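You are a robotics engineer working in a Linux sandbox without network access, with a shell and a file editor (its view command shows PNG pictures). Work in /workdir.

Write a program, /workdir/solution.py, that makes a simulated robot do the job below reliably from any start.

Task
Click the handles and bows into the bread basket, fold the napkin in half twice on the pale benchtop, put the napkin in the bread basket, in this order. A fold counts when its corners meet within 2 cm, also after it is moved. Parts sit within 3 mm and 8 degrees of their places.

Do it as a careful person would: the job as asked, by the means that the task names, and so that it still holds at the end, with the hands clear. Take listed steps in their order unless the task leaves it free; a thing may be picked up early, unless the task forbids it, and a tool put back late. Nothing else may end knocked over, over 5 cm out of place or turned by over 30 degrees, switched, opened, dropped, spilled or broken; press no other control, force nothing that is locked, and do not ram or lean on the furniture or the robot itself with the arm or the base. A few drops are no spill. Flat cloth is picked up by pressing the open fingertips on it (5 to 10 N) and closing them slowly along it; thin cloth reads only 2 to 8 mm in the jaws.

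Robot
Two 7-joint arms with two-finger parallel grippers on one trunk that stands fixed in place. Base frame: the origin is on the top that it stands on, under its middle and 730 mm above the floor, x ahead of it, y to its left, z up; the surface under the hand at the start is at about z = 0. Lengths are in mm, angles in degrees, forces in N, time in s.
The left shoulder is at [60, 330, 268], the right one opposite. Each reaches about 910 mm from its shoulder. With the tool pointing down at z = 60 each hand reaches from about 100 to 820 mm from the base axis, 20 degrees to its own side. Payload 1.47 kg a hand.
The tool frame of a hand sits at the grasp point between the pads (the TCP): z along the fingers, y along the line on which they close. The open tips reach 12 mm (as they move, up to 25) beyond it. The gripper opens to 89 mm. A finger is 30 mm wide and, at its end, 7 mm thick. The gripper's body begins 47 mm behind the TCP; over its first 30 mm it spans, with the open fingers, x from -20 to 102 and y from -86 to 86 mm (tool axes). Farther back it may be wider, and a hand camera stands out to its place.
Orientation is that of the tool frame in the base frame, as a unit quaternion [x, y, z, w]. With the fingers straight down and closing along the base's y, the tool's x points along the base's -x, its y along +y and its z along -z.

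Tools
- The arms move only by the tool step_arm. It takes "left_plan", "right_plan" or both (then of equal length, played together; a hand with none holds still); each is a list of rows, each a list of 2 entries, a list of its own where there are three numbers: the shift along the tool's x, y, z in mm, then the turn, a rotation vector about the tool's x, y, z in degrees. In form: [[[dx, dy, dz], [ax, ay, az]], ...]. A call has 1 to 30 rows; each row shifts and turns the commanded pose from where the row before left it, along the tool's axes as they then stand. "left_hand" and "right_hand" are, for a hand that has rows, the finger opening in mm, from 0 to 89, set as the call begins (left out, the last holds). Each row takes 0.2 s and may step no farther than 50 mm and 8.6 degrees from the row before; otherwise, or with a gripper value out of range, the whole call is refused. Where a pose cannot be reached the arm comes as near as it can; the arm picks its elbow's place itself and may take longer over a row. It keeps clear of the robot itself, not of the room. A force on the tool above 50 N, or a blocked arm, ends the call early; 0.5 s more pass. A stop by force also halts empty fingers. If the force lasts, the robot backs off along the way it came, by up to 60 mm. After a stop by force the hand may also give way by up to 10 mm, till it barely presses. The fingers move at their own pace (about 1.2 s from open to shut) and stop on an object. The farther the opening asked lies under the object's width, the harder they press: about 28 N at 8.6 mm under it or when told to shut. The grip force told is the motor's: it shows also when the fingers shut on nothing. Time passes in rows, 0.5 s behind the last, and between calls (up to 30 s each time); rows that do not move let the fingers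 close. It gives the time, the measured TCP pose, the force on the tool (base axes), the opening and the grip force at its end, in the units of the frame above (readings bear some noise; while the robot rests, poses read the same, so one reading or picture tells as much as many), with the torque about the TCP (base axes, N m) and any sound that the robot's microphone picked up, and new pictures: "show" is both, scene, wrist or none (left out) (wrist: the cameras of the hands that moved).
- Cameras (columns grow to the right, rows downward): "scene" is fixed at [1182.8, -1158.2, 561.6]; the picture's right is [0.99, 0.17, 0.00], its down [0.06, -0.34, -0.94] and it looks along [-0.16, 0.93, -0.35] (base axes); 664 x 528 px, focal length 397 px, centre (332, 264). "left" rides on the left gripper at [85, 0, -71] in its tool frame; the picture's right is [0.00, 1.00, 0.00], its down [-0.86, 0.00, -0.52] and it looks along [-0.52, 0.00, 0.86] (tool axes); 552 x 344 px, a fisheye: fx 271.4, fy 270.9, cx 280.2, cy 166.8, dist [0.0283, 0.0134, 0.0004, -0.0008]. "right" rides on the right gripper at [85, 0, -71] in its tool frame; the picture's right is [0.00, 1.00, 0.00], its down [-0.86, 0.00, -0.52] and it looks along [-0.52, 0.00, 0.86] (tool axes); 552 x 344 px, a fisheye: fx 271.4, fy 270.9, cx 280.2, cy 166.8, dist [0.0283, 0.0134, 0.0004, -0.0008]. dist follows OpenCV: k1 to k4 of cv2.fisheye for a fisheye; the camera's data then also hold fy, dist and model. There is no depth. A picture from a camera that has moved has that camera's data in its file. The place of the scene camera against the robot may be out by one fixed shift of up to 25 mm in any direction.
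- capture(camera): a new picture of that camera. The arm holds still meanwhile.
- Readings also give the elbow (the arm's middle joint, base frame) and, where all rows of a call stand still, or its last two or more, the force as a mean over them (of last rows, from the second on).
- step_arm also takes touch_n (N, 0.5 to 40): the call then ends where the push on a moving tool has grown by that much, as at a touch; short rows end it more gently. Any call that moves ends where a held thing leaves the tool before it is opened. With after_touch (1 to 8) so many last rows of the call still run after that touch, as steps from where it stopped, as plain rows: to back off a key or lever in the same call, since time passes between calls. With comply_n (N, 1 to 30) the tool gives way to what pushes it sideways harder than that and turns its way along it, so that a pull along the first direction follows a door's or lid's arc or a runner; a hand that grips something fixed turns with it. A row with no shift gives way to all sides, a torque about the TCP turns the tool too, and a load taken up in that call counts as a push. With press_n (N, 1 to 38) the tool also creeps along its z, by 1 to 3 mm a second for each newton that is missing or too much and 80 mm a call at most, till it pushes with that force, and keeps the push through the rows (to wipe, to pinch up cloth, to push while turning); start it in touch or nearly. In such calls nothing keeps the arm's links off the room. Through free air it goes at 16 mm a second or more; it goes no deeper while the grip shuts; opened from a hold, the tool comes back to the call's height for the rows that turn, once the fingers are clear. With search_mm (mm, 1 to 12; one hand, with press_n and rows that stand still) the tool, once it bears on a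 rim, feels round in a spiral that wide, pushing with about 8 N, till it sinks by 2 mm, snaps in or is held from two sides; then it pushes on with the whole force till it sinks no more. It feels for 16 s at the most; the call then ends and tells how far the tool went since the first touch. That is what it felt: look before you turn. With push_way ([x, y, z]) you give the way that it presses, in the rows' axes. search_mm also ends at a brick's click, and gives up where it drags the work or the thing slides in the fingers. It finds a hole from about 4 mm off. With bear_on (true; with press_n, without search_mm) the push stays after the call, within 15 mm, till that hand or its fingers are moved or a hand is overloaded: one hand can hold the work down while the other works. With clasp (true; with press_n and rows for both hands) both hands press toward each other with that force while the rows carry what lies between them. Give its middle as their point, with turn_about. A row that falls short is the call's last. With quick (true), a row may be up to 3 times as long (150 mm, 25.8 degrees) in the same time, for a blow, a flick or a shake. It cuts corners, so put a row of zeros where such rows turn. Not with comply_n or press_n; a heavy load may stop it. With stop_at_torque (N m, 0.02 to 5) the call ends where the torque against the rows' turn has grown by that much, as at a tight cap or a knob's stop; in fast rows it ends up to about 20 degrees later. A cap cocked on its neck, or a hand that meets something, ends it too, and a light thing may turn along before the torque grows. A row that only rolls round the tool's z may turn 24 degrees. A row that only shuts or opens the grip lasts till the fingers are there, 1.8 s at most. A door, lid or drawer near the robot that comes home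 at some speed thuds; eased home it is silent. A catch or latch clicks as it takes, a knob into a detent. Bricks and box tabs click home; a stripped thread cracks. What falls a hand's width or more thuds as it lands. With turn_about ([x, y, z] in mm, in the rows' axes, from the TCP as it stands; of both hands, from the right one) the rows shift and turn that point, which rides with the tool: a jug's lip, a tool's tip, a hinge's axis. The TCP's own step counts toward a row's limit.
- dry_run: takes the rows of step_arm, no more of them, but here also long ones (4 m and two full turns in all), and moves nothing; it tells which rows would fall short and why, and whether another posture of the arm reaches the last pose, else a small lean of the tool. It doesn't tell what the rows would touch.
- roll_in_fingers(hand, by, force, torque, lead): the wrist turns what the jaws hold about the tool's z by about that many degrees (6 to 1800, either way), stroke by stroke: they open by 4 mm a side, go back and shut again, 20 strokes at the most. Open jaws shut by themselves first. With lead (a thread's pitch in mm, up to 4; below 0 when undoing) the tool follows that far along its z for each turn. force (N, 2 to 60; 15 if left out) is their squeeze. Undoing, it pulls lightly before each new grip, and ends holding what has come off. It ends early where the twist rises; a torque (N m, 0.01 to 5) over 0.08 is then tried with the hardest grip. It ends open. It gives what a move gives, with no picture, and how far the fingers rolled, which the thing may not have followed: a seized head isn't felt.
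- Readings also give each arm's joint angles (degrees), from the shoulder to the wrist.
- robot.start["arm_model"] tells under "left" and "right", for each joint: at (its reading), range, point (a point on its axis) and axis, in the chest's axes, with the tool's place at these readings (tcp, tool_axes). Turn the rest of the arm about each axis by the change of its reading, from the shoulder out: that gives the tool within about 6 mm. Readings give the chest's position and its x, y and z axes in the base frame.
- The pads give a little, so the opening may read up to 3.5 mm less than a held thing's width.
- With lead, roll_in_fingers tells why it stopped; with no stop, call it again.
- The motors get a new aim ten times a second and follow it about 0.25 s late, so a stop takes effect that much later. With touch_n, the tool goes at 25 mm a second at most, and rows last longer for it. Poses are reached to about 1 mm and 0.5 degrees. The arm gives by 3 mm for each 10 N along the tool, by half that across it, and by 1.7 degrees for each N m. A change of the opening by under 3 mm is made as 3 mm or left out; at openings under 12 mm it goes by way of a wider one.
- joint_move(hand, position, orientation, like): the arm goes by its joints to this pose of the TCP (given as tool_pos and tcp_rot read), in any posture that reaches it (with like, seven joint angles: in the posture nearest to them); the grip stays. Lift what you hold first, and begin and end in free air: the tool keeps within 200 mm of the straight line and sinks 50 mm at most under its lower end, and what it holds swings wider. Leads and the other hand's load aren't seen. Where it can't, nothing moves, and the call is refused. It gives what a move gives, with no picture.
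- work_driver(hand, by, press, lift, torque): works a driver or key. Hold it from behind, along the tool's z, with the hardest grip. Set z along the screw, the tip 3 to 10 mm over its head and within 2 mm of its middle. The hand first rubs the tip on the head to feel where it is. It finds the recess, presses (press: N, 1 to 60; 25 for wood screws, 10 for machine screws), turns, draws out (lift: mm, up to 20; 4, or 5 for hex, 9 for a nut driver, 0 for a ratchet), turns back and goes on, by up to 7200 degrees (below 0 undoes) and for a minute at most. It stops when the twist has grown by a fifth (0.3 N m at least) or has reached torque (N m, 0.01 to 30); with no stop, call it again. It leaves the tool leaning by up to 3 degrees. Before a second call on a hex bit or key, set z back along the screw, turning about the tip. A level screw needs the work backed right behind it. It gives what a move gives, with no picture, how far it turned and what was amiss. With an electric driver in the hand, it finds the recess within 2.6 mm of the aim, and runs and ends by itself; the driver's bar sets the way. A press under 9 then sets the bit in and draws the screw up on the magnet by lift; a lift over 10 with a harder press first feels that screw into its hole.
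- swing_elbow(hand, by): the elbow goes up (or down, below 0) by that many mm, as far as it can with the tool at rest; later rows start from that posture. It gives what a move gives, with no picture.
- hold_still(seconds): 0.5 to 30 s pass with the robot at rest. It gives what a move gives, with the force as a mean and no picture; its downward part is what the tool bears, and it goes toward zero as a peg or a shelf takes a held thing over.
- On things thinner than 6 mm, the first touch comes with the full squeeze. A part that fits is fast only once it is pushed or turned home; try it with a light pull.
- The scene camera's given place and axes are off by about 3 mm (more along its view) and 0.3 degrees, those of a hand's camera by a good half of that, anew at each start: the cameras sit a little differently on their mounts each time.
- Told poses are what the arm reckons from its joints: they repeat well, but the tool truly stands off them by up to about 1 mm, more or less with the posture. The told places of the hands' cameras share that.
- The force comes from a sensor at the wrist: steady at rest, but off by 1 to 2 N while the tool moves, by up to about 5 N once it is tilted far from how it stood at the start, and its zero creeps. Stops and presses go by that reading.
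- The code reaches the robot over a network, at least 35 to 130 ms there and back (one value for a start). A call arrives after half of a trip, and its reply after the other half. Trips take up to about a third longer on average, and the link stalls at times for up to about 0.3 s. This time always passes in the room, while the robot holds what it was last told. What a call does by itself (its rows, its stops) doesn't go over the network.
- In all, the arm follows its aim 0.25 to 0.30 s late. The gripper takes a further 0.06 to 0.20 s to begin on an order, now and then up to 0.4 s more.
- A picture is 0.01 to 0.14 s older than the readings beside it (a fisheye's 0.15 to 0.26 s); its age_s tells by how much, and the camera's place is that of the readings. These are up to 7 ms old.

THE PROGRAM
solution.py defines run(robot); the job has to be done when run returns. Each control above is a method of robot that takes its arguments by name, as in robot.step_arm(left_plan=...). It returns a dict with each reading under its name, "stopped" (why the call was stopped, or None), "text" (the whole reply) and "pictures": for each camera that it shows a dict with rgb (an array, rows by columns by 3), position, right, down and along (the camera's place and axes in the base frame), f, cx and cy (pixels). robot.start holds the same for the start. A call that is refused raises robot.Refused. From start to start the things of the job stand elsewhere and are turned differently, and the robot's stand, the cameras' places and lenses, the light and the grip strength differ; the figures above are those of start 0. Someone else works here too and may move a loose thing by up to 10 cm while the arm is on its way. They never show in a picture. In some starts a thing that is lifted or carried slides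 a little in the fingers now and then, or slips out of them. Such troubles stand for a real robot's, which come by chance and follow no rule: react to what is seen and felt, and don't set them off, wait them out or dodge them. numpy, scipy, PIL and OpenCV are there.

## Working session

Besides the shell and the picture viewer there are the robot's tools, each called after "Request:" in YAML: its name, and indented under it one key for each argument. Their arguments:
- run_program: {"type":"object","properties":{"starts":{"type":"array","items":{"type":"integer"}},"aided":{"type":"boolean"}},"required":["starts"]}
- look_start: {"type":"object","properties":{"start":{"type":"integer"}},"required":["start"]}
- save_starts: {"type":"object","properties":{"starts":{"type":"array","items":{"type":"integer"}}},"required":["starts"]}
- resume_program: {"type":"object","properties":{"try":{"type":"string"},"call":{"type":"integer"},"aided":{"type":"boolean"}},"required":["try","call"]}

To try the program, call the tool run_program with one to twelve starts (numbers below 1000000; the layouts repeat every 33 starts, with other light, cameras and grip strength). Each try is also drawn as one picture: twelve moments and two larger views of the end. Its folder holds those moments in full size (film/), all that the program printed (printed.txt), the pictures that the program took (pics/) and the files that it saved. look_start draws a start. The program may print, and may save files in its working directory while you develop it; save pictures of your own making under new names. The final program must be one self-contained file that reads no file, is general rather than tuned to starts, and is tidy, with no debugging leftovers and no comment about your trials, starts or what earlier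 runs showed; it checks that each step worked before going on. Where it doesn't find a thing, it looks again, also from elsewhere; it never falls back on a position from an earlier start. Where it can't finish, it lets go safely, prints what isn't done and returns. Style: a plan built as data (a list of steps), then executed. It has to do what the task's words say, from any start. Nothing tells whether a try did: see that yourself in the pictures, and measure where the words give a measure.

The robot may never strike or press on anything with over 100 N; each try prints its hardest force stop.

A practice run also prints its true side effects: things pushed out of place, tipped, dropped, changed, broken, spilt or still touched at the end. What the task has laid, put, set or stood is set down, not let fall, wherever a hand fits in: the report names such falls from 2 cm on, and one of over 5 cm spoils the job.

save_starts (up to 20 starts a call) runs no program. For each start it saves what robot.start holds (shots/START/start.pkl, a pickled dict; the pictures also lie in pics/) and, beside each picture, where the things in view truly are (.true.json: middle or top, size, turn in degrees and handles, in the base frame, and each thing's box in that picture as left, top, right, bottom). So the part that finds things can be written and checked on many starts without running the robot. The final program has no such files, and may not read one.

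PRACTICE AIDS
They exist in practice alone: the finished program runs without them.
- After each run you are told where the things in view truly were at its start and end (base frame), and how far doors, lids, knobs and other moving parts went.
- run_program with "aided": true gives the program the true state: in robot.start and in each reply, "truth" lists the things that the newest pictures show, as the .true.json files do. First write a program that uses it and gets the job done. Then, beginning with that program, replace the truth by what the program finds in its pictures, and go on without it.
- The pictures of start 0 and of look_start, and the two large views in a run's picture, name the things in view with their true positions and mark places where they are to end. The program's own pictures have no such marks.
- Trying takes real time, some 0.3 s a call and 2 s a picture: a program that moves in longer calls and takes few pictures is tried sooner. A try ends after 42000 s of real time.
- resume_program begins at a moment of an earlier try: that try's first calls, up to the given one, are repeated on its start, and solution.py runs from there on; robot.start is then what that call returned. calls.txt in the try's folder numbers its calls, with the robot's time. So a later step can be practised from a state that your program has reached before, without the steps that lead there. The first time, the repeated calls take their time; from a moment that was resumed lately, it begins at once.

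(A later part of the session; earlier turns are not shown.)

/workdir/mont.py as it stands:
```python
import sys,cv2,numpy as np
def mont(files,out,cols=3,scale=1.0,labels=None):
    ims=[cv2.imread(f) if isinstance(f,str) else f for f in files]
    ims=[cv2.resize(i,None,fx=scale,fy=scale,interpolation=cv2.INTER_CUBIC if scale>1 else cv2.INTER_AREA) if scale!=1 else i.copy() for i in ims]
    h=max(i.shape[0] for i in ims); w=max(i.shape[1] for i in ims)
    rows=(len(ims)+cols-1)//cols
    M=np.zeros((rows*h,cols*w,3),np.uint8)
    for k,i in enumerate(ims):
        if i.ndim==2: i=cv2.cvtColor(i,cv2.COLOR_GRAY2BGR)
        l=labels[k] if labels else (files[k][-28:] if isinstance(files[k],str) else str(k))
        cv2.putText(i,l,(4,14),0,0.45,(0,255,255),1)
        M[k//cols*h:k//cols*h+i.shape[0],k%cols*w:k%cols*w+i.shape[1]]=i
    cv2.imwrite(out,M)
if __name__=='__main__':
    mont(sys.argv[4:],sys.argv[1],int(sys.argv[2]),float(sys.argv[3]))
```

Request:
run_program:
  starts: [2,3,6,26]
  aided: true

```text
start 2: the program ran to its end; ended at 54 s after 25 calls; force stops 0; side effects: none; picture: runs/014_start2/film.png
truly, at the start (base frame, mm): rope handle middle [731.0, -373.0, 44.0], turned 126.0 degrees; rope handle middle [701.0, -332.0, 44.0], turned 126.0 degrees; twine bow middle [543.0, -222.0, 19.0], turned 71.0 degrees; twine bow middle [664.0, -223.0, 25.0], turned 126.0 degrees; twine bow middle [607.0, -160.0, 11.0], turned -169.0 degrees; napkin middle [341.0, -247.0, 12.0], its own corners [[486.0, -210.0, 1.0], [415.0, -236.0, 1.0], [180.0, -270.0, 1.0], [381.0, -323.0, 1.0]], 30% lying open; pale benchtop top [276.0, -247.0, 0.0], turned 135.0 degrees; bread basket top [187.0, 103.0, 5.0], turned 135.0 degrees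; bread basket middle [187.0, 103.0, 23.0], turned 135.0 degrees; handle board middle [666.0, -284.0, 11.0], turned 126.0 degrees
truly, at the end (base frame, mm): rope handle middle [731.0, -373.0, 44.0], turned 126.0 degrees; rope handle middle [701.0, -332.0, 44.0], turned 126.0 degrees; twine bow middle [543.0, -222.0, 19.0], turned 71.0 degrees; twine bow middle [664.0, -223.0, 25.0], turned 126.0 degrees; twine bow middle [607.0, -160.0, 11.0], turned -169.0 degrees; napkin middle [377.0, -91.0, 3.0], its own corners [[275.0, -88.0, 22.0], [380.0, 114.0, 8.0], [598.0, -97.0, 2.0], [363.0, -299.0, 7.0]], 87% lying open; pale benchtop top [276.0, -247.0, 0.0], turned 135.0 degrees; bread basket top [187.0, 103.0, 5.0], turned 135.0 degrees; bread basket middle [187.0, 103.0, 23.0], turned 135.0 degrees; handle board middle [666.0, -284.0, 11.0], turned 126.0 degrees
   NAPKIN [[493, -195, 1], [420, -237, 1], [177, -321, 1], [419, -439, 74]] open 0.49 top 74.0 sides [ 84.2 257.1 279.  265.2] {}
   NAPKIN [[384, -2, 339], [404, 62, 86], [527, -141, 28], [559, -155, 331]] open 0.09 top 339.0 sides [261.7 244.3 305.  232.6] {}
     ['right hand out of reach, approached as far as the arm can: row 6 (row 6: the arm is stretched; short by 16.0 mm and 0.0 degrees)']
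     ['right hand out of reach, approached as far as the arm can: row 6 (row 6: the arm is stretched; short by 16.0 mm and 0.0 degrees)']
   NAPKIN [[485, 107, 344], [522, 170, 94], [611, -54, 34], [656, -64, 332]] open 0.08 top 344.0 sides [260.5 248.4 301.5 242.1] {}
     ['right hand out of reach, approached as far as the arm can: row 6 (row 6: the arm is stretched; short by 16.0 mm and 0.0 degrees)']
     ['right hand out of reach, approached as far as the arm can: row 6 (row 6: the arm is stretched; short by 16.0 mm and 0.0 degrees)']
   NAPKIN [[273, -106, 34], [381, 117, 11], [615, -76, 3], [453, -274, 16]] open 0.81 top 34.0 sides [248.8 303.4 256.2 246.9] {}
   NAPKIN [[275, -88, 22], [380, 114, 8], [598, -97, 2], [363, -299, 7]] open 0.87 top 25.0 sides [228.1 303.4 309.9 229.1] {}
   NAPKIN [[275, -88, 22], [380, 114, 8], [598, -97, 2], [363, -299, 7]] open 0.87 top 25.0 sides [228.1 303.4 309.9 229.1] {}

start 3: the program ran to its end; ended at 57 s after 25 calls; force stops 1, the hardest at 149 N; side effects: bb cloth on the floor; picture: runs/014_start3/film.png
truly, at the start (base frame, mm): rope handle middle [746.0, -386.0, 44.0], turned 132.0 degrees; rope handle middle [713.0, -349.0, 44.0], turned 132.0 degrees; twine bow middle [592.0, -182.0, 14.0], turned -145.0 degrees; twine bow middle [643.0, -358.0, 19.0], turned 178.0 degrees; twine bow middle [545.0, -271.0, 10.0], turned 148.0 degrees; napkin middle [309.0, -266.0, 14.0], its own corners [[435.0, -184.0, 1.0], [382.0, -238.0, 1.0], [155.0, -331.0, 12.0], [348.0, -304.0, 1.0]], 28% lying open; pale benchtop top [276.0, -247.0, 0.0], turned 135.0 degrees; bread basket top [187.0, 103.0, 5.0], turned 135.0 degrees; wound flower pot middle [283.0, -657.0, 38.0], turned 135.0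 degrees; handle board middle [673.0, -304.0, 11.0], turned 132.0 degrees; lantern foot middle [389.0, -764.0, 83.0], turned 135.0 degrees; bread basket middle [187.0, 103.0, 23.0], turned 135.0 degrees
truly, at the end (base frame, mm): rope handle middle [746.0, -386.0, 44.0], turned 132.0 degrees; rope handle middle [713.0, -349.0, 44.0], turned 132.0 degrees; twine bow middle [592.0, -182.0, 14.0], turned -145.0 degrees; twine bow middle [643.0, -358.0, 19.0], turned 178.0 degrees; twine bow middle [545.0, -271.0, 10.0], turned 148.0 degrees; napkin middle [495.0, 77.0, -723.0], its own corners [[429.0, -122.0, -717.0], [460.0, 158.0, -729.0], [448.0, 251.0, -726.0], [655.0, 82.0, -726.0]], 55% lying open; pale benchtop top [276.0, -247.0, 0.0], turned 135.0 degrees; bread basket middle [187.0, 103.0, 23.0], turned 135.0 degrees
   NAPKIN [[437, -178, 2], [382, -238, 1], [149, -337, 1], [392, -410, 41]] open 0.42 top 67.0 sides [ 81.4 253.2 256.9 239.5] {}
   NAPKIN [[394, -12, 325], [388, 16, 201], [472, -108, 46], [559, -139, 299]] open 0.12 top 337.0 sides [127.3 215.5 269.3 209.8] {}
     ['right hand out of reach, approached as far as the arm can: row 6 (row 6: the arm is stretched; short by 14.0 mm and 0.0 degrees)']
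     ['right hand out of reach, approached as far as the arm can: row 6 (row 6: the arm is stretched; short by 14.0 mm and 0.0 degrees)']
   NAPKIN [[494, 95, 332], [494, 136, 206], [563, -11, 51], [654, -55, 293]] open 0.11 top 342.0 sides [132.5 224.5 262.3 222.8] {}
     ['right hand out of reach, approached as far as the arm can: row 6 (row 6: the arm is stretched; short by 14.0 mm and 0.0 degrees)']
     ['right hand out of reach, approached as far as the arm can: row 6 (row 6: the arm is stretched; short by 14.0 mm and 0.0 degrees)']
   NAPKIN [[287, -120, 28], [347, -16, 2], [559, -57, 2], [453, -266, 8]] open 0.6 top 37.0 sides [122.8 215.9 234.4 222. ] {}
   NAPKIN [[269, -109, 129], [324, -7, 2], [528, -51, 2], [402, -245, 2]] open 0.57 top 137.0 sides [171.9 208.7 231.3 228.7] {}
   NAPKIN [[429, -122, -717], [460, 158, -729], [448, 251, -726], [655, 82, -726]] open 0.55 top -702.0 sides [282.   93.8 267.2 304.6] {}

start 6: the program ran to its end; ended at 53 s after 24 calls; force stops 2, the hardest at 90 N; side effects: none; picture: runs/014_start6/film.png
truly, at the start (base frame, mm): rope handle middle [709.0, -377.0, 44.0], turned 131.0 degrees; rope handle middle [676.0, -339.0, 44.0], turned 131.0 degrees; twine bow middle [619.0, -345.0, 19.0], turned 45.0 degrees; twine bow middle [638.0, -199.0, 19.0], turned -40.0 degrees; twine bow middle [536.0, -182.0, 9.0], turned -7.0 degrees; napkin middle [385.0, -210.0, 15.0], its own corners [[514.0, -141.0, 1.0], [465.0, -172.0, 1.0], [237.0, -257.0, 3.0], [411.0, -240.0, 1.0]], 26% lying open; pale benchtop top [276.0, -247.0, 0.0], turned 135.0 degrees; bread basket top [187.0, 103.0, 5.0], turned 135.0 degrees; handle board middle [637.0, -294.0, 11.0], turned 131.0 degrees; wound flower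 pot middle [283.0, -657.0, 38.0], turned 135.0 degrees; lantern foot middle [389.0, -764.0, 83.0], turned 135.0 degrees; bread basket middle [187.0, 103.0, 23.0], turned 135.0 degrees
truly, at the end (base frame, mm): rope handle middle [709.0, -377.0, 44.0], turned 131.0 degrees; rope handle middle [676.0, -339.0, 44.0], turned 131.0 degrees; twine bow middle [619.0, -345.0, 19.0], turned 45.0 degrees; twine bow middle [638.0, -199.0, 19.0], turned -40.0 degrees; twine bow middle [536.0, -182.0, 9.0], turned -7.0 degrees; napkin middle [298.0, -113.0, 11.0], its own corners [[333.0, -56.0, 1.0], [349.0, 45.0, 3.0], [448.0, -218.0, 2.0], [199.0, -186.0, 1.0]], 46% lying open; pale benchtop top [276.0, -247.0, 0.0], turned 135.0 degrees; bread basket top [187.0, 103.0, 5.0], turned 135.0 degrees; bread basket middle [187.0, 103.0, 23.0], turned 135.0 degrees; handle board middle [637.0, -294.0, 11.0], turned 131.0 degrees
   NAPKIN [[521, -264, 4], [470, -206, 1], [241, -270, 1], [444, -372, 62]] open 0.4 top 113.0 sides [ 77.3 237.8 235.2 144.8] {}
no ik [np.float64(499.172755373788), np.float64(-265.9852939398233), 130]
     ['left hand out of reach, approached as far as the arm can: row 28 (row 28: the arm is stretched; short by 18.0 mm and 1.0 degrees)']
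     ['left hand out of reach, approached as far as the arm can: row 3 (row 3: the arm is stretched; short by 4.0 mm and 0.0 degrees)']
     ['left hand out of reach, approached as far as the arm can: row 2 (row 2: the arm is stretched; short by 9.0 mm and 0.0 degrees)']
     ['left hand out of reach, approached as far as the arm can: row 2 (row 2: the arm is stretched; short by 9.0 mm and 0.0 degrees)']
   NAPKIN [[528, -308, 1], [468, -228, 1], [238, -296, 1], [443, -372, 99]] open 0.39 top 150.0 sides [100.  239.8 239.6 144.7] {}
     ['right hand out of reach, approached as far as the arm can: row 16 (row 16: the arm is stretched; short by 15.0 mm and 1.0 degrees)']
     ['right hand out of reach, approached as far as the arm can: row 16 (row 16: the arm is stretched; short by 15.0 mm and 1.0 degrees)']
   NAPKIN [[545, 71, 231], [485, 107, 153], [532, -47, 59], [637, -28, 310]] open 0.18 top 359.0 sides [104.8 186.4 272.7 156.5] {}
     ['right hand out of reach, approached as far as the arm can: row 16 (row 16: the arm is stretched; short by 15.0 mm and 1.0 degrees)']
     ['right hand out of reach, approached as far as the arm can: row 16 (row 16: the arm is stretched; short by 15.0 mm and 1.0 degrees)']
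   NAPKIN [[366, -99, 4], [342, 40, 3], [486, -87, 1], [451, -265, 3]] open 0.43 top 43.0 sides [141.1 192.  181.4 186.5] {}
   NAPKIN [[333, -56, 1], [349, 45, 3], [448, -218, 2], [199, -186, 1]] open 0.46 top 51.0 sides [102.3 281.  251.  186.7] {}
   NAPKIN [[333, -56, 1], [349, 45, 3], [448, -218, 2], [199, -186, 1]] open 0.46 top 51.0 sides [102.3 281.  251.  186.7] {}

start 26: the program ran to its end; ended at 48 s after 25 calls; force stops 0; side effects: none; picture: runs/014_start26/film.png
truly, at the start (base frame, mm): rope handle middle [748.0, -373.0, 44.0], turned 137.0 degrees; rope handle middle [711.0, -339.0, 44.0], turned 137.0 degrees; twine bow middle [551.0, -219.0, 16.0], turned 137.0 degrees; twine bow middle [694.0, -302.0, 19.0], turned 51.0 degrees; twine bow middle [622.0, -150.0, 14.0], turned -175.0 degrees; napkin middle [284.0, -130.0, 11.0], its own corners [[433.0, -96.0, 1.0], [372.0, -124.0, 1.0], [117.0, -152.0, 1.0], [305.0, -188.0, 1.0]], 27% lying open; pale benchtop top [276.0, -247.0, 0.0], turned 135.0 degrees; bread basket top [187.0, 103.0, 5.0], turned 135.0 degrees; bread basket middle [187.0, 103.0, 23.0], turned 135.0 degrees; wound flower pot middle [283.0, -657.0, 38.0], turned 135.0 degrees; handle board middle [667.0, -299.0, 11.0], turned 137.0 degrees
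truly, at the end (base frame, mm): rope handle middle [748.0, -373.0, 44.0], turned 137.0 degrees; rope handle middle [711.0, -339.0, 44.0], turned 137.0 degrees; twine bow middle [551.0, -219.0, 16.0], turned 137.0 degrees; twine bow middle [694.0, -302.0, 19.0], turned 51.0 degrees; twine bow middle [622.0, -150.0, 14.0], turned -175.0 degrees; napkin middle [317.0, 10.0, 21.0], its own corners [[248.0, -125.0, 7.0], [308.0, -78.0, 1.0], [486.0, 99.0, 1.0], [352.0, 85.0, 1.0]], 31% lying open; pale benchtop top [276.0, -247.0, 0.0], turned 135.0 degrees; bread basket top [187.0, 103.0, 5.0], turned 135.0 degrees; bread basket middle [187.0, 103.0, 23.0], turned 135.0 degrees; handle board middle [667.0, -299.0, 11.0], turned 137.0 degrees
   NAPKIN [[429, -97, 1], [373, -126, 1], [112, -154, 1], [295, -208, 1]] open 0.28 top 39.0 sides [ 63.1 262.5 190.8 174. ] {}
   NAPKIN [[387, -6, 326], [407, 77, 218], [388, 54, 17], [350, -30, 83]] open 0.07 top 338.0 sides [137.7 203.2 113.4 247. ] {}
     ['right hand out of reach, approached as far as the arm can: row 6 (row 6: the arm is stretched; short by 16.0 mm and 0.0 degrees)']
     ['right hand out of reach, approached as far as the arm can: row 6 (row 6: the arm is stretched; short by 16.0 mm and 0.0 degrees)']
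   NAPKIN [[489, 104, 328], [513, 185, 220], [488, 162, 18], [449, 81, 85]] open 0.07 top 341.0 sides [137.1 204.8 112.1 247.3] {}
     ['right hand out of reach, approached as far as the arm can: row 6 (row 6: the arm is stretched; short by 16.0 mm and 0.0 degrees)']
     ['right hand out of reach, approached as far as the arm can: row 6 (row 6: the arm is stretched; short by 16.0 mm and 0.0 degrees)']
   NAPKIN [[271, -111, 18], [300, -81, 1], [485, 98, 1], [352, 85, 1]] open 0.3 top 65.0 sides [ 45.1 257.4 133.6 212.8] {}
   NAPKIN [[248, -125, 7], [308, -78, 1], [486, 99, 1], [352, 85, 1]] open 0.31 top 66.0 sides [ 76.5 251.  134.7 234.4] {}
   NAPKIN [[248, -125, 7], [308, -78, 1], [486, 99, 1], [352, 85, 1]] open 0.31 top 66.0 sides [ 76.5 251.  134.7 234.4] {}
```

```bash
cd /workdir; python3 mont.py v/a.png 4 0.85 $(for d in runs/014*; do ls $d/pics/*_right.png | tail -1; done) $(for d in runs/014*; do ls $d/pics/*_scene.png | tail -3 | head -1; done)
```

```text
(no output)
```

View /workdir/v/a.png

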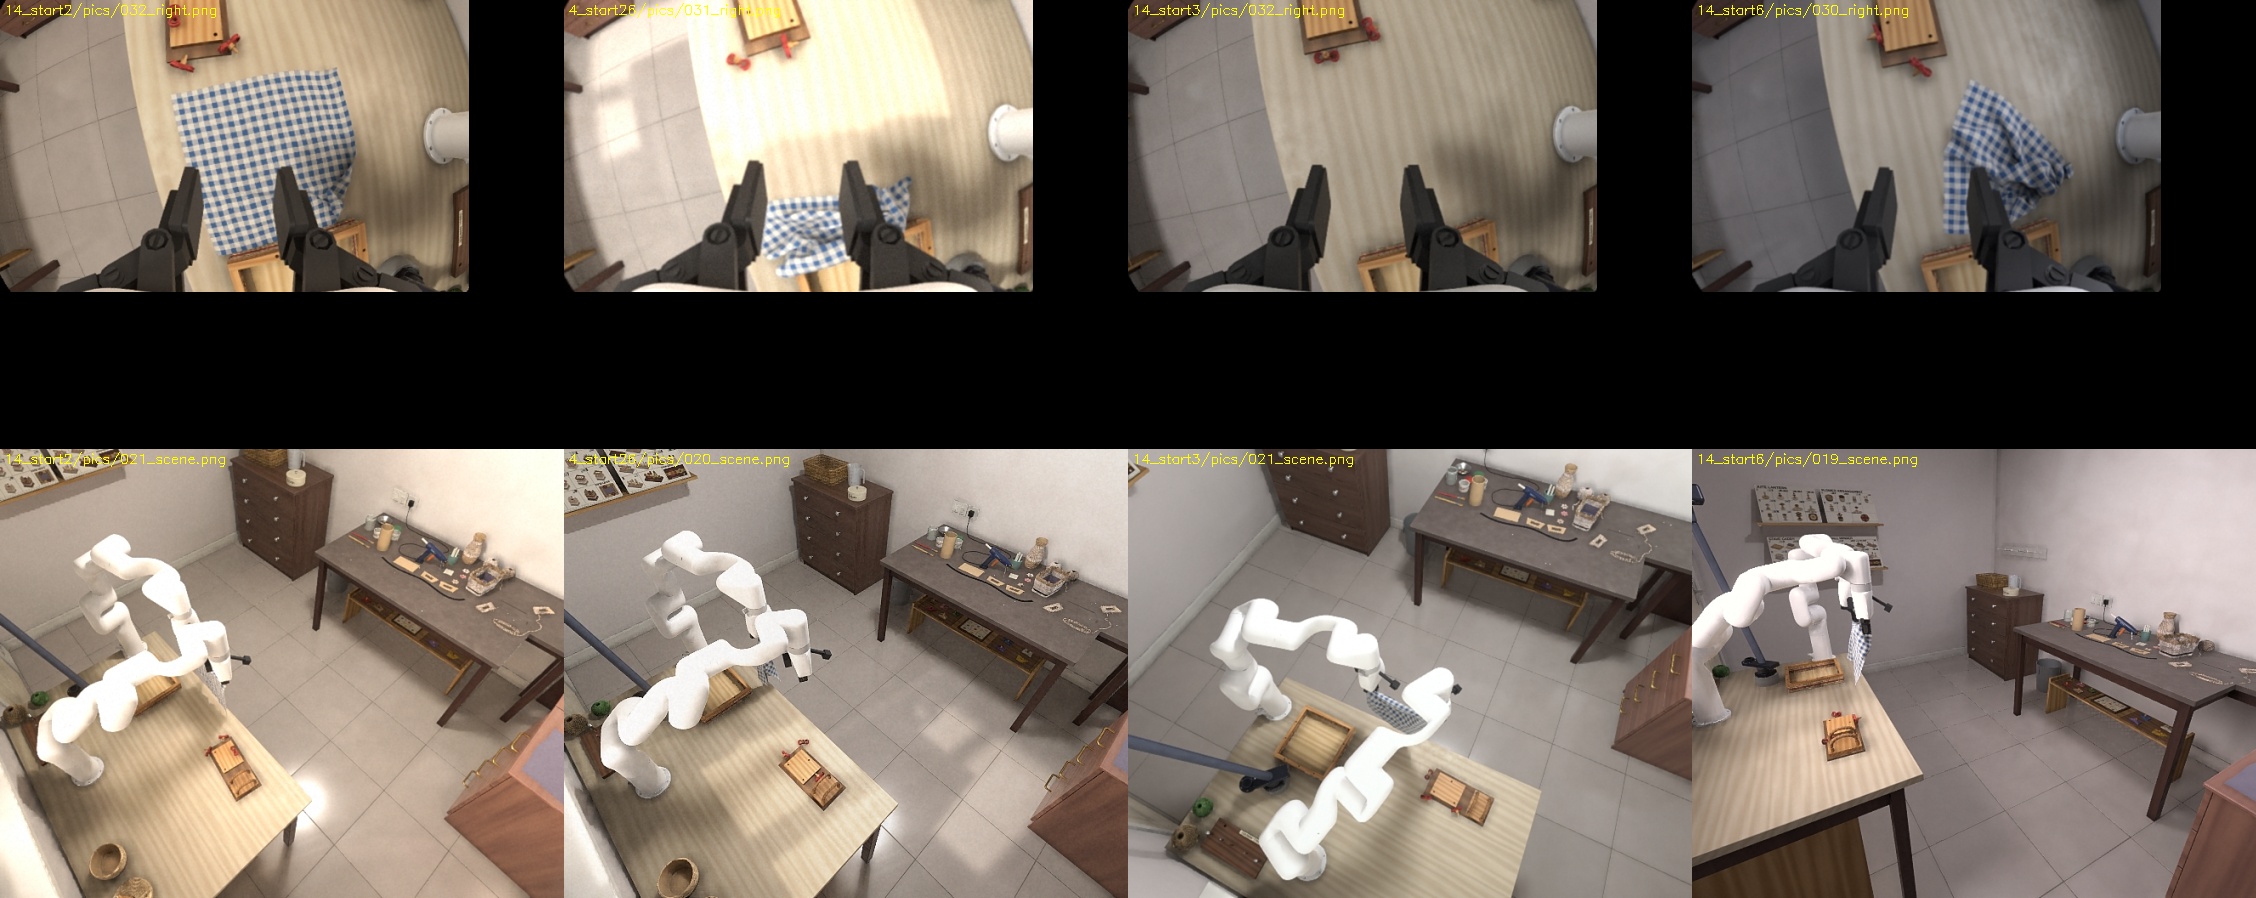

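```bash
cd /workdir && ls . dev runs && cat dev/lib0.py && cat dev/kin.py
```

```text
.:
__pycache__
cam.py
dev
last.sh
mk.sh
mont.py
pics
runs
shots
solution.py
start0
tab.py
v

dev:
e1.py
e2.py
e3.py
e4.py
e5.py
e6.py
kin.py
lib0.py

runs:
002_start1
004_start0
005_start0
006_start0
007_start0
008_start0
009_start0
010_start0
011_start0
012_start1
012_start13
012_start14
012_start19
012_start21
012_start4
013_start14
013_start17
013_start18
013_start2
013_start20
013_start22
013_start26
013_start29
013_start3
013_start5
013_start6
013_start7
014_start2
014_start26
014_start3
014_start6
import numpy as np, pickle, cv2, time
from scipy.spatial.transform import Rotation as Rot
np.set_printoptions(precision=1,suppress=True,linewidth=160)
def down(yaw, lean=0, roll=0):
    # yaw: direction in which the camera looks; lean>0 : tool tip points toward yaw direction
    return Rot.from_euler('z', yaw, degrees=True)*Rot.from_euler('y', -lean, degrees=True)*Rot.from_euler('x', roll, degrees=True)*Rot.from_quat([0,1,0,0])
def rows_between(p0,R0,p,R,step=35,turn=8,n=None):
    rv=(R0.inv()*R).as_rotvec()
    n=n or max(1,int(np.ceil(max(np.linalg.norm(p-p0)/step,np.degrees(np.linalg.norm(rv))/turn))))
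    rows=[]; Rc=R0
    for i in range(n):
        rows.append([[float(x) for x in Rc.inv().apply((p-p0)/n)],[float(x) for x in np.degrees(rv)/n]])
        Rc=Rc*Rot.from_rotvec(rv/n)
    return rows
Z=[[0,0,0],[0,0,0]]
class B:
    def __init__(s, robot):
        s.r=robot; s.last=robot.start; s.verbose=True
    def pose(s,h):
        return np.array(s.last[h+'_tool_pos']), Rot.from_quat(s.last[h+'_tcp_rot'])
    def say(s,h,tag=''):
        l=s.last
        if s.verbose: print(tag,h[0],'t',l['t'],'pos',l[h+'_tool_pos'],'F',l[h+'_ft_force'],'open',l[h+'_opening'],'grip',l[h+'_gripper_force'],'M',l[h+'_moment'],'stop',(l['stopped'] or '')[15:90])
        extra=[x for x in l['text'].split('\n') if not x.startswith(('left_','right_','t:','chest')) and 'joints allow' not in x and 'stops so far' not in x and x!=l['stopped']]
        if extra: print('    ',extra)
    def step(s,h,rows,hand=None,tag='',**kw):
        if hand is not None: kw[h+'_hand']=hand
        s.last=s.r.step_arm(**{h+'_plan':rows},**kw); s.say(h,tag); return s.last
    def go(s,h,p,R=None,hand=None,step=35,turn=8,still=1,**kw):
        p0,R0=s.pose(h)
        p=np.array(p,float); R=R0 if R is None else R
        rows=rows_between(p0,R0,p,R,step,turn)+[Z]*still
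        while len(rows)>30:
            s.step(h,rows[:30],hand,tag='part',**kw); rows=rows[30:]
        return s.step(h,rows,hand,tag=f'go {p}',**kw)
    def by(s,h,d,**kw):
        return s.go(h,s.pose(h)[0]+np.array(d),**kw)
    def grip(s,h,w,**kw):
        return s.step(h,[Z],w,tag=f'grip {w}',**kw)
    def jm(s,h,p,R,like=None):
        kw={} if like is None else {'like':list(like)}
        try:
            s.last=s.r.joint_move(hand=h,position=[float(x) for x in p],orientation=[float(x) for x in R.as_quat()],**kw); s.say(h,f'jm {np.array(p)}')
            return True
        except s.r.Refused as e:
            print('jm refused',p,e); return False
    def cap(s,h):
        r=s.r.capture(camera=h); s.truth=r.get('truth'); return r['pictures'][h]
    def lookpose(s,target,yaw,dist,elev=90):
        R=down(yaw,58.85-elev)
        along=R.apply([-0.517,0,0.856])
        c=np.array(target)-along*dist
        return c-R.apply([85,0,-71]),R
    def look(s,h,target,yaw,dist,elev=90):
        s.go(h,*s.lookpose(target,yaw,dist,elev)); return s.cap(h)
    def tr(s,name,cam='scene',near=None):
        s.cap(cam)
        for t in s.truth:
            if name in t['name'] and (near is None or np.hypot(*(np.array(t.get('centre',t.get('top')))[:2]-near[:2]))<60): print('   TRUTH',{k:v for k,v in t.items() if k not in('size','box')})

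    def pull(s,h):
        v=s.verbose; s.verbose=False
        z0=s.pose(h)[0][2]; fast=False
        for i in range(14):
            F=s.last[h+'_ft_force'][2]
            s.step(h,[[[0,0,-max(1.5,F*0.3)],[0,0,0]],Z])
            if s.last[h+'_ft_force'][2]<-2.5: fast=True; break
            if s.pose(h)[0][2]>z0+3: break
        s.verbose=v; s.say(h,f'PULL fast={fast}')
        return fast
    def nap(s,cam='scene'):
        s.cap(cam)
        for t in s.truth:
            if t['name']=='napkin':
                c=np.array(t['own_corners']); print('   NAPKIN',c.astype(int).tolist(),'open',t['lies_open'],'top',t['top_z'],'sides',np.linalg.norm(c-np.roll(c,-1,0),axis=1), {k:v for k,v in t.items() if k not in('name','centre','corners','own_corners','lies_open','top_z','box')}); return c
    def pinch(s,h,xy,yaw,w=36,lean=0,f=7):
        s.go(h,[xy[0],xy[1],90],down(yaw,lean),hand=w)
        s.go(h,[xy[0],xy[1],40],step=20)
        s.go(h,[xy[0],xy[1],15],step=2,touch_n=4)
        s.step(h,[Z]*3,press_n=f)
        s.step(h,[Z]*6,hand=0,press_n=f)
class Kin:
    def __init__(s, model, chest):
        s.at=np.radians(model['at']); s.range=np.radians(model['range'])
        s.point=np.array(model['point'])+chest; s.axis=np.array(model['axis'],float); s.axis/=np.linalg.norm(s.axis,axis=1)[:,None]
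        s.tcp=np.array(model['tcp'])+chest; s.R=Rot.from_matrix(np.array(model['tool_axes']).T).as_matrix()
        s.base=s.point[0,:2]; s.sign=np.sign(s.axis[0,2])
    def fk(s,q):
        Rs=Rot.from_rotvec(s.axis*(q-s.at)[:,None]).as_matrix()
        R=np.eye(3); t=np.zeros(3); P=np.empty((7,3)); A=np.empty((7,3))
        for i in range(7):
            P[i]=R@s.point[i]+t; A[i]=R@s.axis[i]
            t=t+R@(s.point[i]-Rs[i]@s.point[i]); R=R@Rs[i]
        return R@s.tcp+t,R@s.R,P,A
    def ik(s,p,R,margin=4):
        M=R.as_matrix(); w=np.array(p)-247*M[:,2]; d=w[:2]-s.base
        az=np.arctan2(d[1],d[0]); roll=(az-np.arctan2(M[1,0],M[0,0])+np.pi)%(2*np.pi)-np.pi
        q=np.array([s.sign*az,0.1,0,1.8,0,1.1,s.sign*roll])
        lo=s.range[:,0]+np.radians(margin); hi=s.range[:,1]-np.radians(margin); lo[3]=np.radians(28)
        for i in range(40):
            t,Rm,P,A=s.fk(q)
            e=np.r_[p-t,200*Rot.from_matrix(M@Rm.T).as_rotvec()]
            if np.abs(e).max()<0.5: return np.degrees(q)
            J=np.vstack([np.cross(A,t-P).T,200*A.T])*[1,1,.4,1,1,1,1]
            dq=J.T@np.linalg.solve(J@J.T+100*np.eye(6),e)*[1,1,.4,1,1,1,1]
            q=np.clip(q+dq/max(1,np.abs(dq).max()/0.5),lo,hi)
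        return None
class K(B):
    def __init__(s,robot,model=None):
        B.__init__(s,robot); st=robot.start
        s.kin={h:Kin((model or st['arm_model'])[h],np.array(st['chest position'])) for h in('left','right')}
    def az(s,h,p):
        d=np.array(p[:2])-s.kin[h].base; return np.degrees(np.arctan2(d[1],d[0]))
    def jk(s,h,p,R):
        q=s.kin[h].ik(np.array(p,float),R)
        if q is None: print('no ik',p); return False
        return s.jm(h,p,R,q.tolist())
    def near(s,p): return min(s.kin,key=lambda h:np.linalg.norm(s.kin[h].base-p[:2]))
    def park(s,h):
        b=s.kin[h].base; a=np.radians(50 if h=='left' else -50)
        return s.jk(h,[b[0]+330*np.cos(a),b[1]+330*np.sin(a),330],down(np.degrees(a)+180))
class K2(K):
    def __init__(s,robot,model=None,bench=None):
        K.__init__(s,robot,model)
        t=bench or [t for t in robot.start['truth'] if t['name']=='pale benchtop'][0]
        a=np.radians(t['yaw']); s.u=np.array([np.cos(a),np.sin(a)]); s.v=np.array([-np.sin(a),np.cos(a)]); s.o=np.array(t['top'][:2]); s.byaw=t['yaw']
    def W(s,u,v,z): return np.r_[s.o+u*s.u+v*s.v,z]
    def ok(s,h,p,R):
        q=s.kin[h].ik(np.array(p,float),R)
        if q is None: return None
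        t,_,P,_=s.kin[h].fk(np.radians(q))
        if ((P[2:,:2]-s.o)@s.v).max()>300 or q[3]>150 or abs(q[6])>160: return None
        if np.linalg.norm(P[6,:2])<170 or np.linalg.norm(t[:2])<130: return None
        return q
    def view(s,hs,target,dist,elev,yaws=None):
        best=None
        for h in hs:
            for y in (yaws if yaws is not None else range(0,360,30)):
                p,R=s.lookpose(target,y,dist,elev); q=s.ok(h,p,R)
                if q is None: continue
                c=abs(q[3]-100)+abs(q[4])+0.2*abs(q[6])
                if best is None or c<best[0]: best=(c,h,p,R,q)
        if best is None: print('no view',target); return None,None
        c,h,p,R,q=best
        o='left' if h=='right' else 'right'
        if np.linalg.norm(s.pose(o)[0][:2]-p[:2])<350: s.park(o)
        if not s.jm(h,p,R,q.tolist()): return None,None
        return h,s.cap(h)
    def park(s,h):
        b=s.kin[h].base; a=np.radians(50 if h=='left' else -25)
        return s.jk(h,[b[0]+400*np.cos(a),b[1]+400*np.sin(a),330],down(np.degrees(a)+180))
    def go2(s,path,step=30,turn=7,hand=None,still=1,**kw):
        # path: list of {hand:(p,R)}
        cur={h:s.pose(h) for h in path[0]}; rows={h:[] for h in cur}
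        for w in path:
            n=max(len(rows_between(*cur[h],np.array(w[h][0],float),w[h][1],step,turn)) for h in cur)
            for h in cur:
                rows[h]+=rows_between(*cur[h],np.array(w[h][0],float),w[h][1],n=n); cur[h]=(np.array(w[h][0],float),w[h][1])
        for h in rows: rows[h]+=[Z]*still
        if hand is not None: kw.update({h+'_hand':hand for h in rows})
        N=len(rows[h])
        for i in range(0,N,30):
            s.last=s.r.step_arm(**{h+'_plan':rows[h][i:i+30] for h in rows},**kw)
        for h in rows: s.say(h,'go2')
    def yaw_for(s,h,p,axis_yaw,away=None):
        # camera direction along axis_yaw or opposite
        c=[axis_yaw,axis_yaw+180]
        def cost(y):
            phi=(y-s.az(h,p))%360
            return abs(phi-180)
        return min(c,key=cost)
    def pinch2(s,h,xy,yaw,w=36,lean=0,f=7):
        R=down(yaw,lean)
        s.jk(h,[xy[0],xy[1],130],R)
        s.go(h,[xy[0],xy[1],45],R,hand=w)
        s.go(h,[xy[0],xy[1],15],R,step=3,touch_n=4)
        s.step(h,[Z]*2,hand=0,press_n=f)
```

```bash
cd /workdir && cat dev/e6.py && cat cam.py && cat mont.py && cat mk.sh last.sh && cat tab.py
```

```text
def run(robot):
    b=K2(robot); b.verbose=False
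    b.park('left'); b.park('right')
    c=np.array([t for t in robot.start['truth'] if t['name']=='napkin'][0]['own_corners'])[:,:2]
    ex=(c[0]-c[2])/np.linalg.norm(c[0]-c[2]); ey=np.array([-ex[1],ex[0]])
    ang=lambda d: np.degrees(np.arctan2(d[1],d[0]))
    b3=-0.7*ex+0.7*ey; b0=-0.95*ex+0.3*ey
    p3=c[3]+22*b3; p0=c[0]+22*b0
    y3=b.yaw_for('right',p3,ang(b3)); y0=b.yaw_for('left',p0,ang(b0))
    b.pinch2('right',p3,y3); b.say('right','pinched')
    d=(p3-p0)/np.linalg.norm(p3-p0); d=d+np.array([0.3,-0.9]); d/=np.linalg.norm(d)
    b.go2([{'right':([*p3,90],down(y3))},{'right':([*(p0+d*230),90],down(y3))}])
    c=b.nap('right')[:,:2]; p0=c[0]+22*b0
    b.pinch2('left',p0,y0); b.say('left','pinched')
    yr=b.az('right',b.W(-130,-240,0))+180; yl=b.az('left',b.W(130,-240,0))+180
    def both(v,z,half=130): return {'right':(b.W(-half-10,v,z),down(yr)),'left':(b.W(half-10,v,z),down(yl))}
    b.go2([{'right':(b.pose('right')[0]+[0,0,110],down(y3)),'left':(b.pose('left')[0]+[0,0,160],down(y0))},both(-250,345,120)])
    b.nap()
    b.go2([both(-400,345,128)],still=4); b.nap(); b.say('left'); b.say('right')
    b.go2([both(-395,300),both(-250,170),both(-120,60),both(-95,32)],step=20); b.nap()
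    b.go2([both(-95,32)],hand=40,still=3)
    b.go2([both(-95,130)]); b.nap()
    b.park('left'); b.view(['right'],b.W(-10,-240,0),400,90); b.nap('right')
import numpy as np, cv2
def project(pic,P):
    P=np.asarray(P,float); d=P-pic['position']
    x,y,z=d@pic['right'],d@pic['down'],d@pic['along']
    if 'dist' in pic:
        r=np.hypot(x,y)+1e-9; t=np.arctan2(r,z); k=pic['dist']
        s=t*(1+t*t*(k[0]+t*t*(k[1]+t*t*(k[2]+t*t*k[3]))))/r
        return np.stack([pic['cx']+pic['f']*x*s,pic['cy']+pic['fy']*y*s],-1)
    return np.stack([pic['cx']+pic['f']*x/z,pic['cy']+pic['f']*y/z],-1)
def rays(pic,uv):
    uv=np.asarray(uv,float); x=(uv[...,0]-pic['cx'])/pic['f']; y=(uv[...,1]-pic['cy'])/pic.get('fy',pic['f'])
    if 'dist' in pic:
        r=np.hypot(x,y)+1e-9; t=r.copy(); k=pic['dist']
        for i in range(8): t=r/(1+t*t*(k[0]+t*t*(k[1]+t*t*(k[2]+t*t*k[3]))))
        x,y,z=x/r*np.sin(t),y/r*np.sin(t),np.cos(t)
    else: z=np.ones_like(x)
    d=x[...,None]*pic['right']+y[...,None]*pic['down']+z[...,None]*pic['along']
    return d/np.linalg.norm(d,axis=-1,keepdims=True)
def onplane(pic,uv,z):
    d=rays(pic,uv); return pic['position']+d*((z-pic['position'][2])/d[...,2])[...,None]
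def ortho(pic,c,yaw,size,z=0,res=1.0,img=None):
    a=np.radians(yaw); u=np.array([np.cos(a),np.sin(a),0]); v=np.array([-np.sin(a),np.cos(a),0])
    xs=np.arange(-size[0]/2,size[0]/2,res); ys=np.arange(size[1]/2,-size[1]/2,-res)
    P=np.array([c[0],c[1],z])+xs[None,:,None]*u+ys[:,None,None]*v
    uv=project(pic,P).astype(np.float32)
    return cv2.remap(pic['rgb'] if img is None else img,uv[...,0],uv[...,1],cv2.INTER_LINEAR)
import sys,cv2,numpy as np
def mont(files,out,cols=3,scale=1.0,labels=None):
    ims=[cv2.imread(f) if isinstance(f,str) else f for f in files]
    ims=[cv2.resize(i,None,fx=scale,fy=scale,interpolation=cv2.INTER_CUBIC if scale>1 else cv2.INTER_AREA) if scale!=1 else i.copy() for i in ims]
    h=max(i.shape[0] for i in ims); w=max(i.shape[1] for i in ims)
    rows=(len(ims)+cols-1)//cols
    M=np.zeros((rows*h,cols*w,3),np.uint8)
    for k,i in enumerate(ims):
        if i.ndim==2: i=cv2.cvtColor(i,cv2.COLOR_GRAY2BGR)
        l=labels[k] if labels else (files[k][-28:] if isinstance(files[k],str) else str(k))
        cv2.putText(i,l,(4,14),0,0.45,(0,255,255),1)
        M[k//cols*h:k//cols*h+i.shape[0],k%cols*w:k%cols*w+i.shape[1]]=i
    cv2.imwrite(out,M)
if __name__=='__main__':
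    mont(sys.argv[4:],sys.argv[1],int(sys.argv[2]),float(sys.argv[3]))
#!/bin/bash
cd /workdir; cat "$@" > solution.py; python3 -m py_compile solution.py
#!/bin/bash
cd /workdir; d=$(ls -d runs/* | tail -1); echo $d; cat $d/printed.txt | cut -c1-${1:-300}
import json,pickle,glob
for s in range(33):
    d=pickle.load(open(f'shots/{s}/start.pkl','rb'))
    seen={}
    for c in ['scene','right','left']:
        for t in json.load(open(f'shots/{s}/pics/000_{c}.true.json'))['things']:
            k=(t['name'],tuple(t.get('centre',t.get('top'))))
            seen[k]=t
    print('==',s,'L',d['left_tool_pos'],'R',d['right_tool_pos'],'chest',d['chest position'],d['chest axes'][0],'scene',d['pictures']['scene']['position'], d['pictures']['scene']['f'],d['pictures']['left']['f'],d['pictures']['right']['f'])
    for k,t in sorted(seen.items()):
        if t['name']=='napkin': print('   napkin',t['centre'],'top',t['top_z'],'open',t['lies_open'],t['own_corners'])
        elif 'top' in t and t['name']=='bread basket': pass
        else: print('  ',t['name'],k[1],t['size'],t['yaw'],t.get('tilt'))
```

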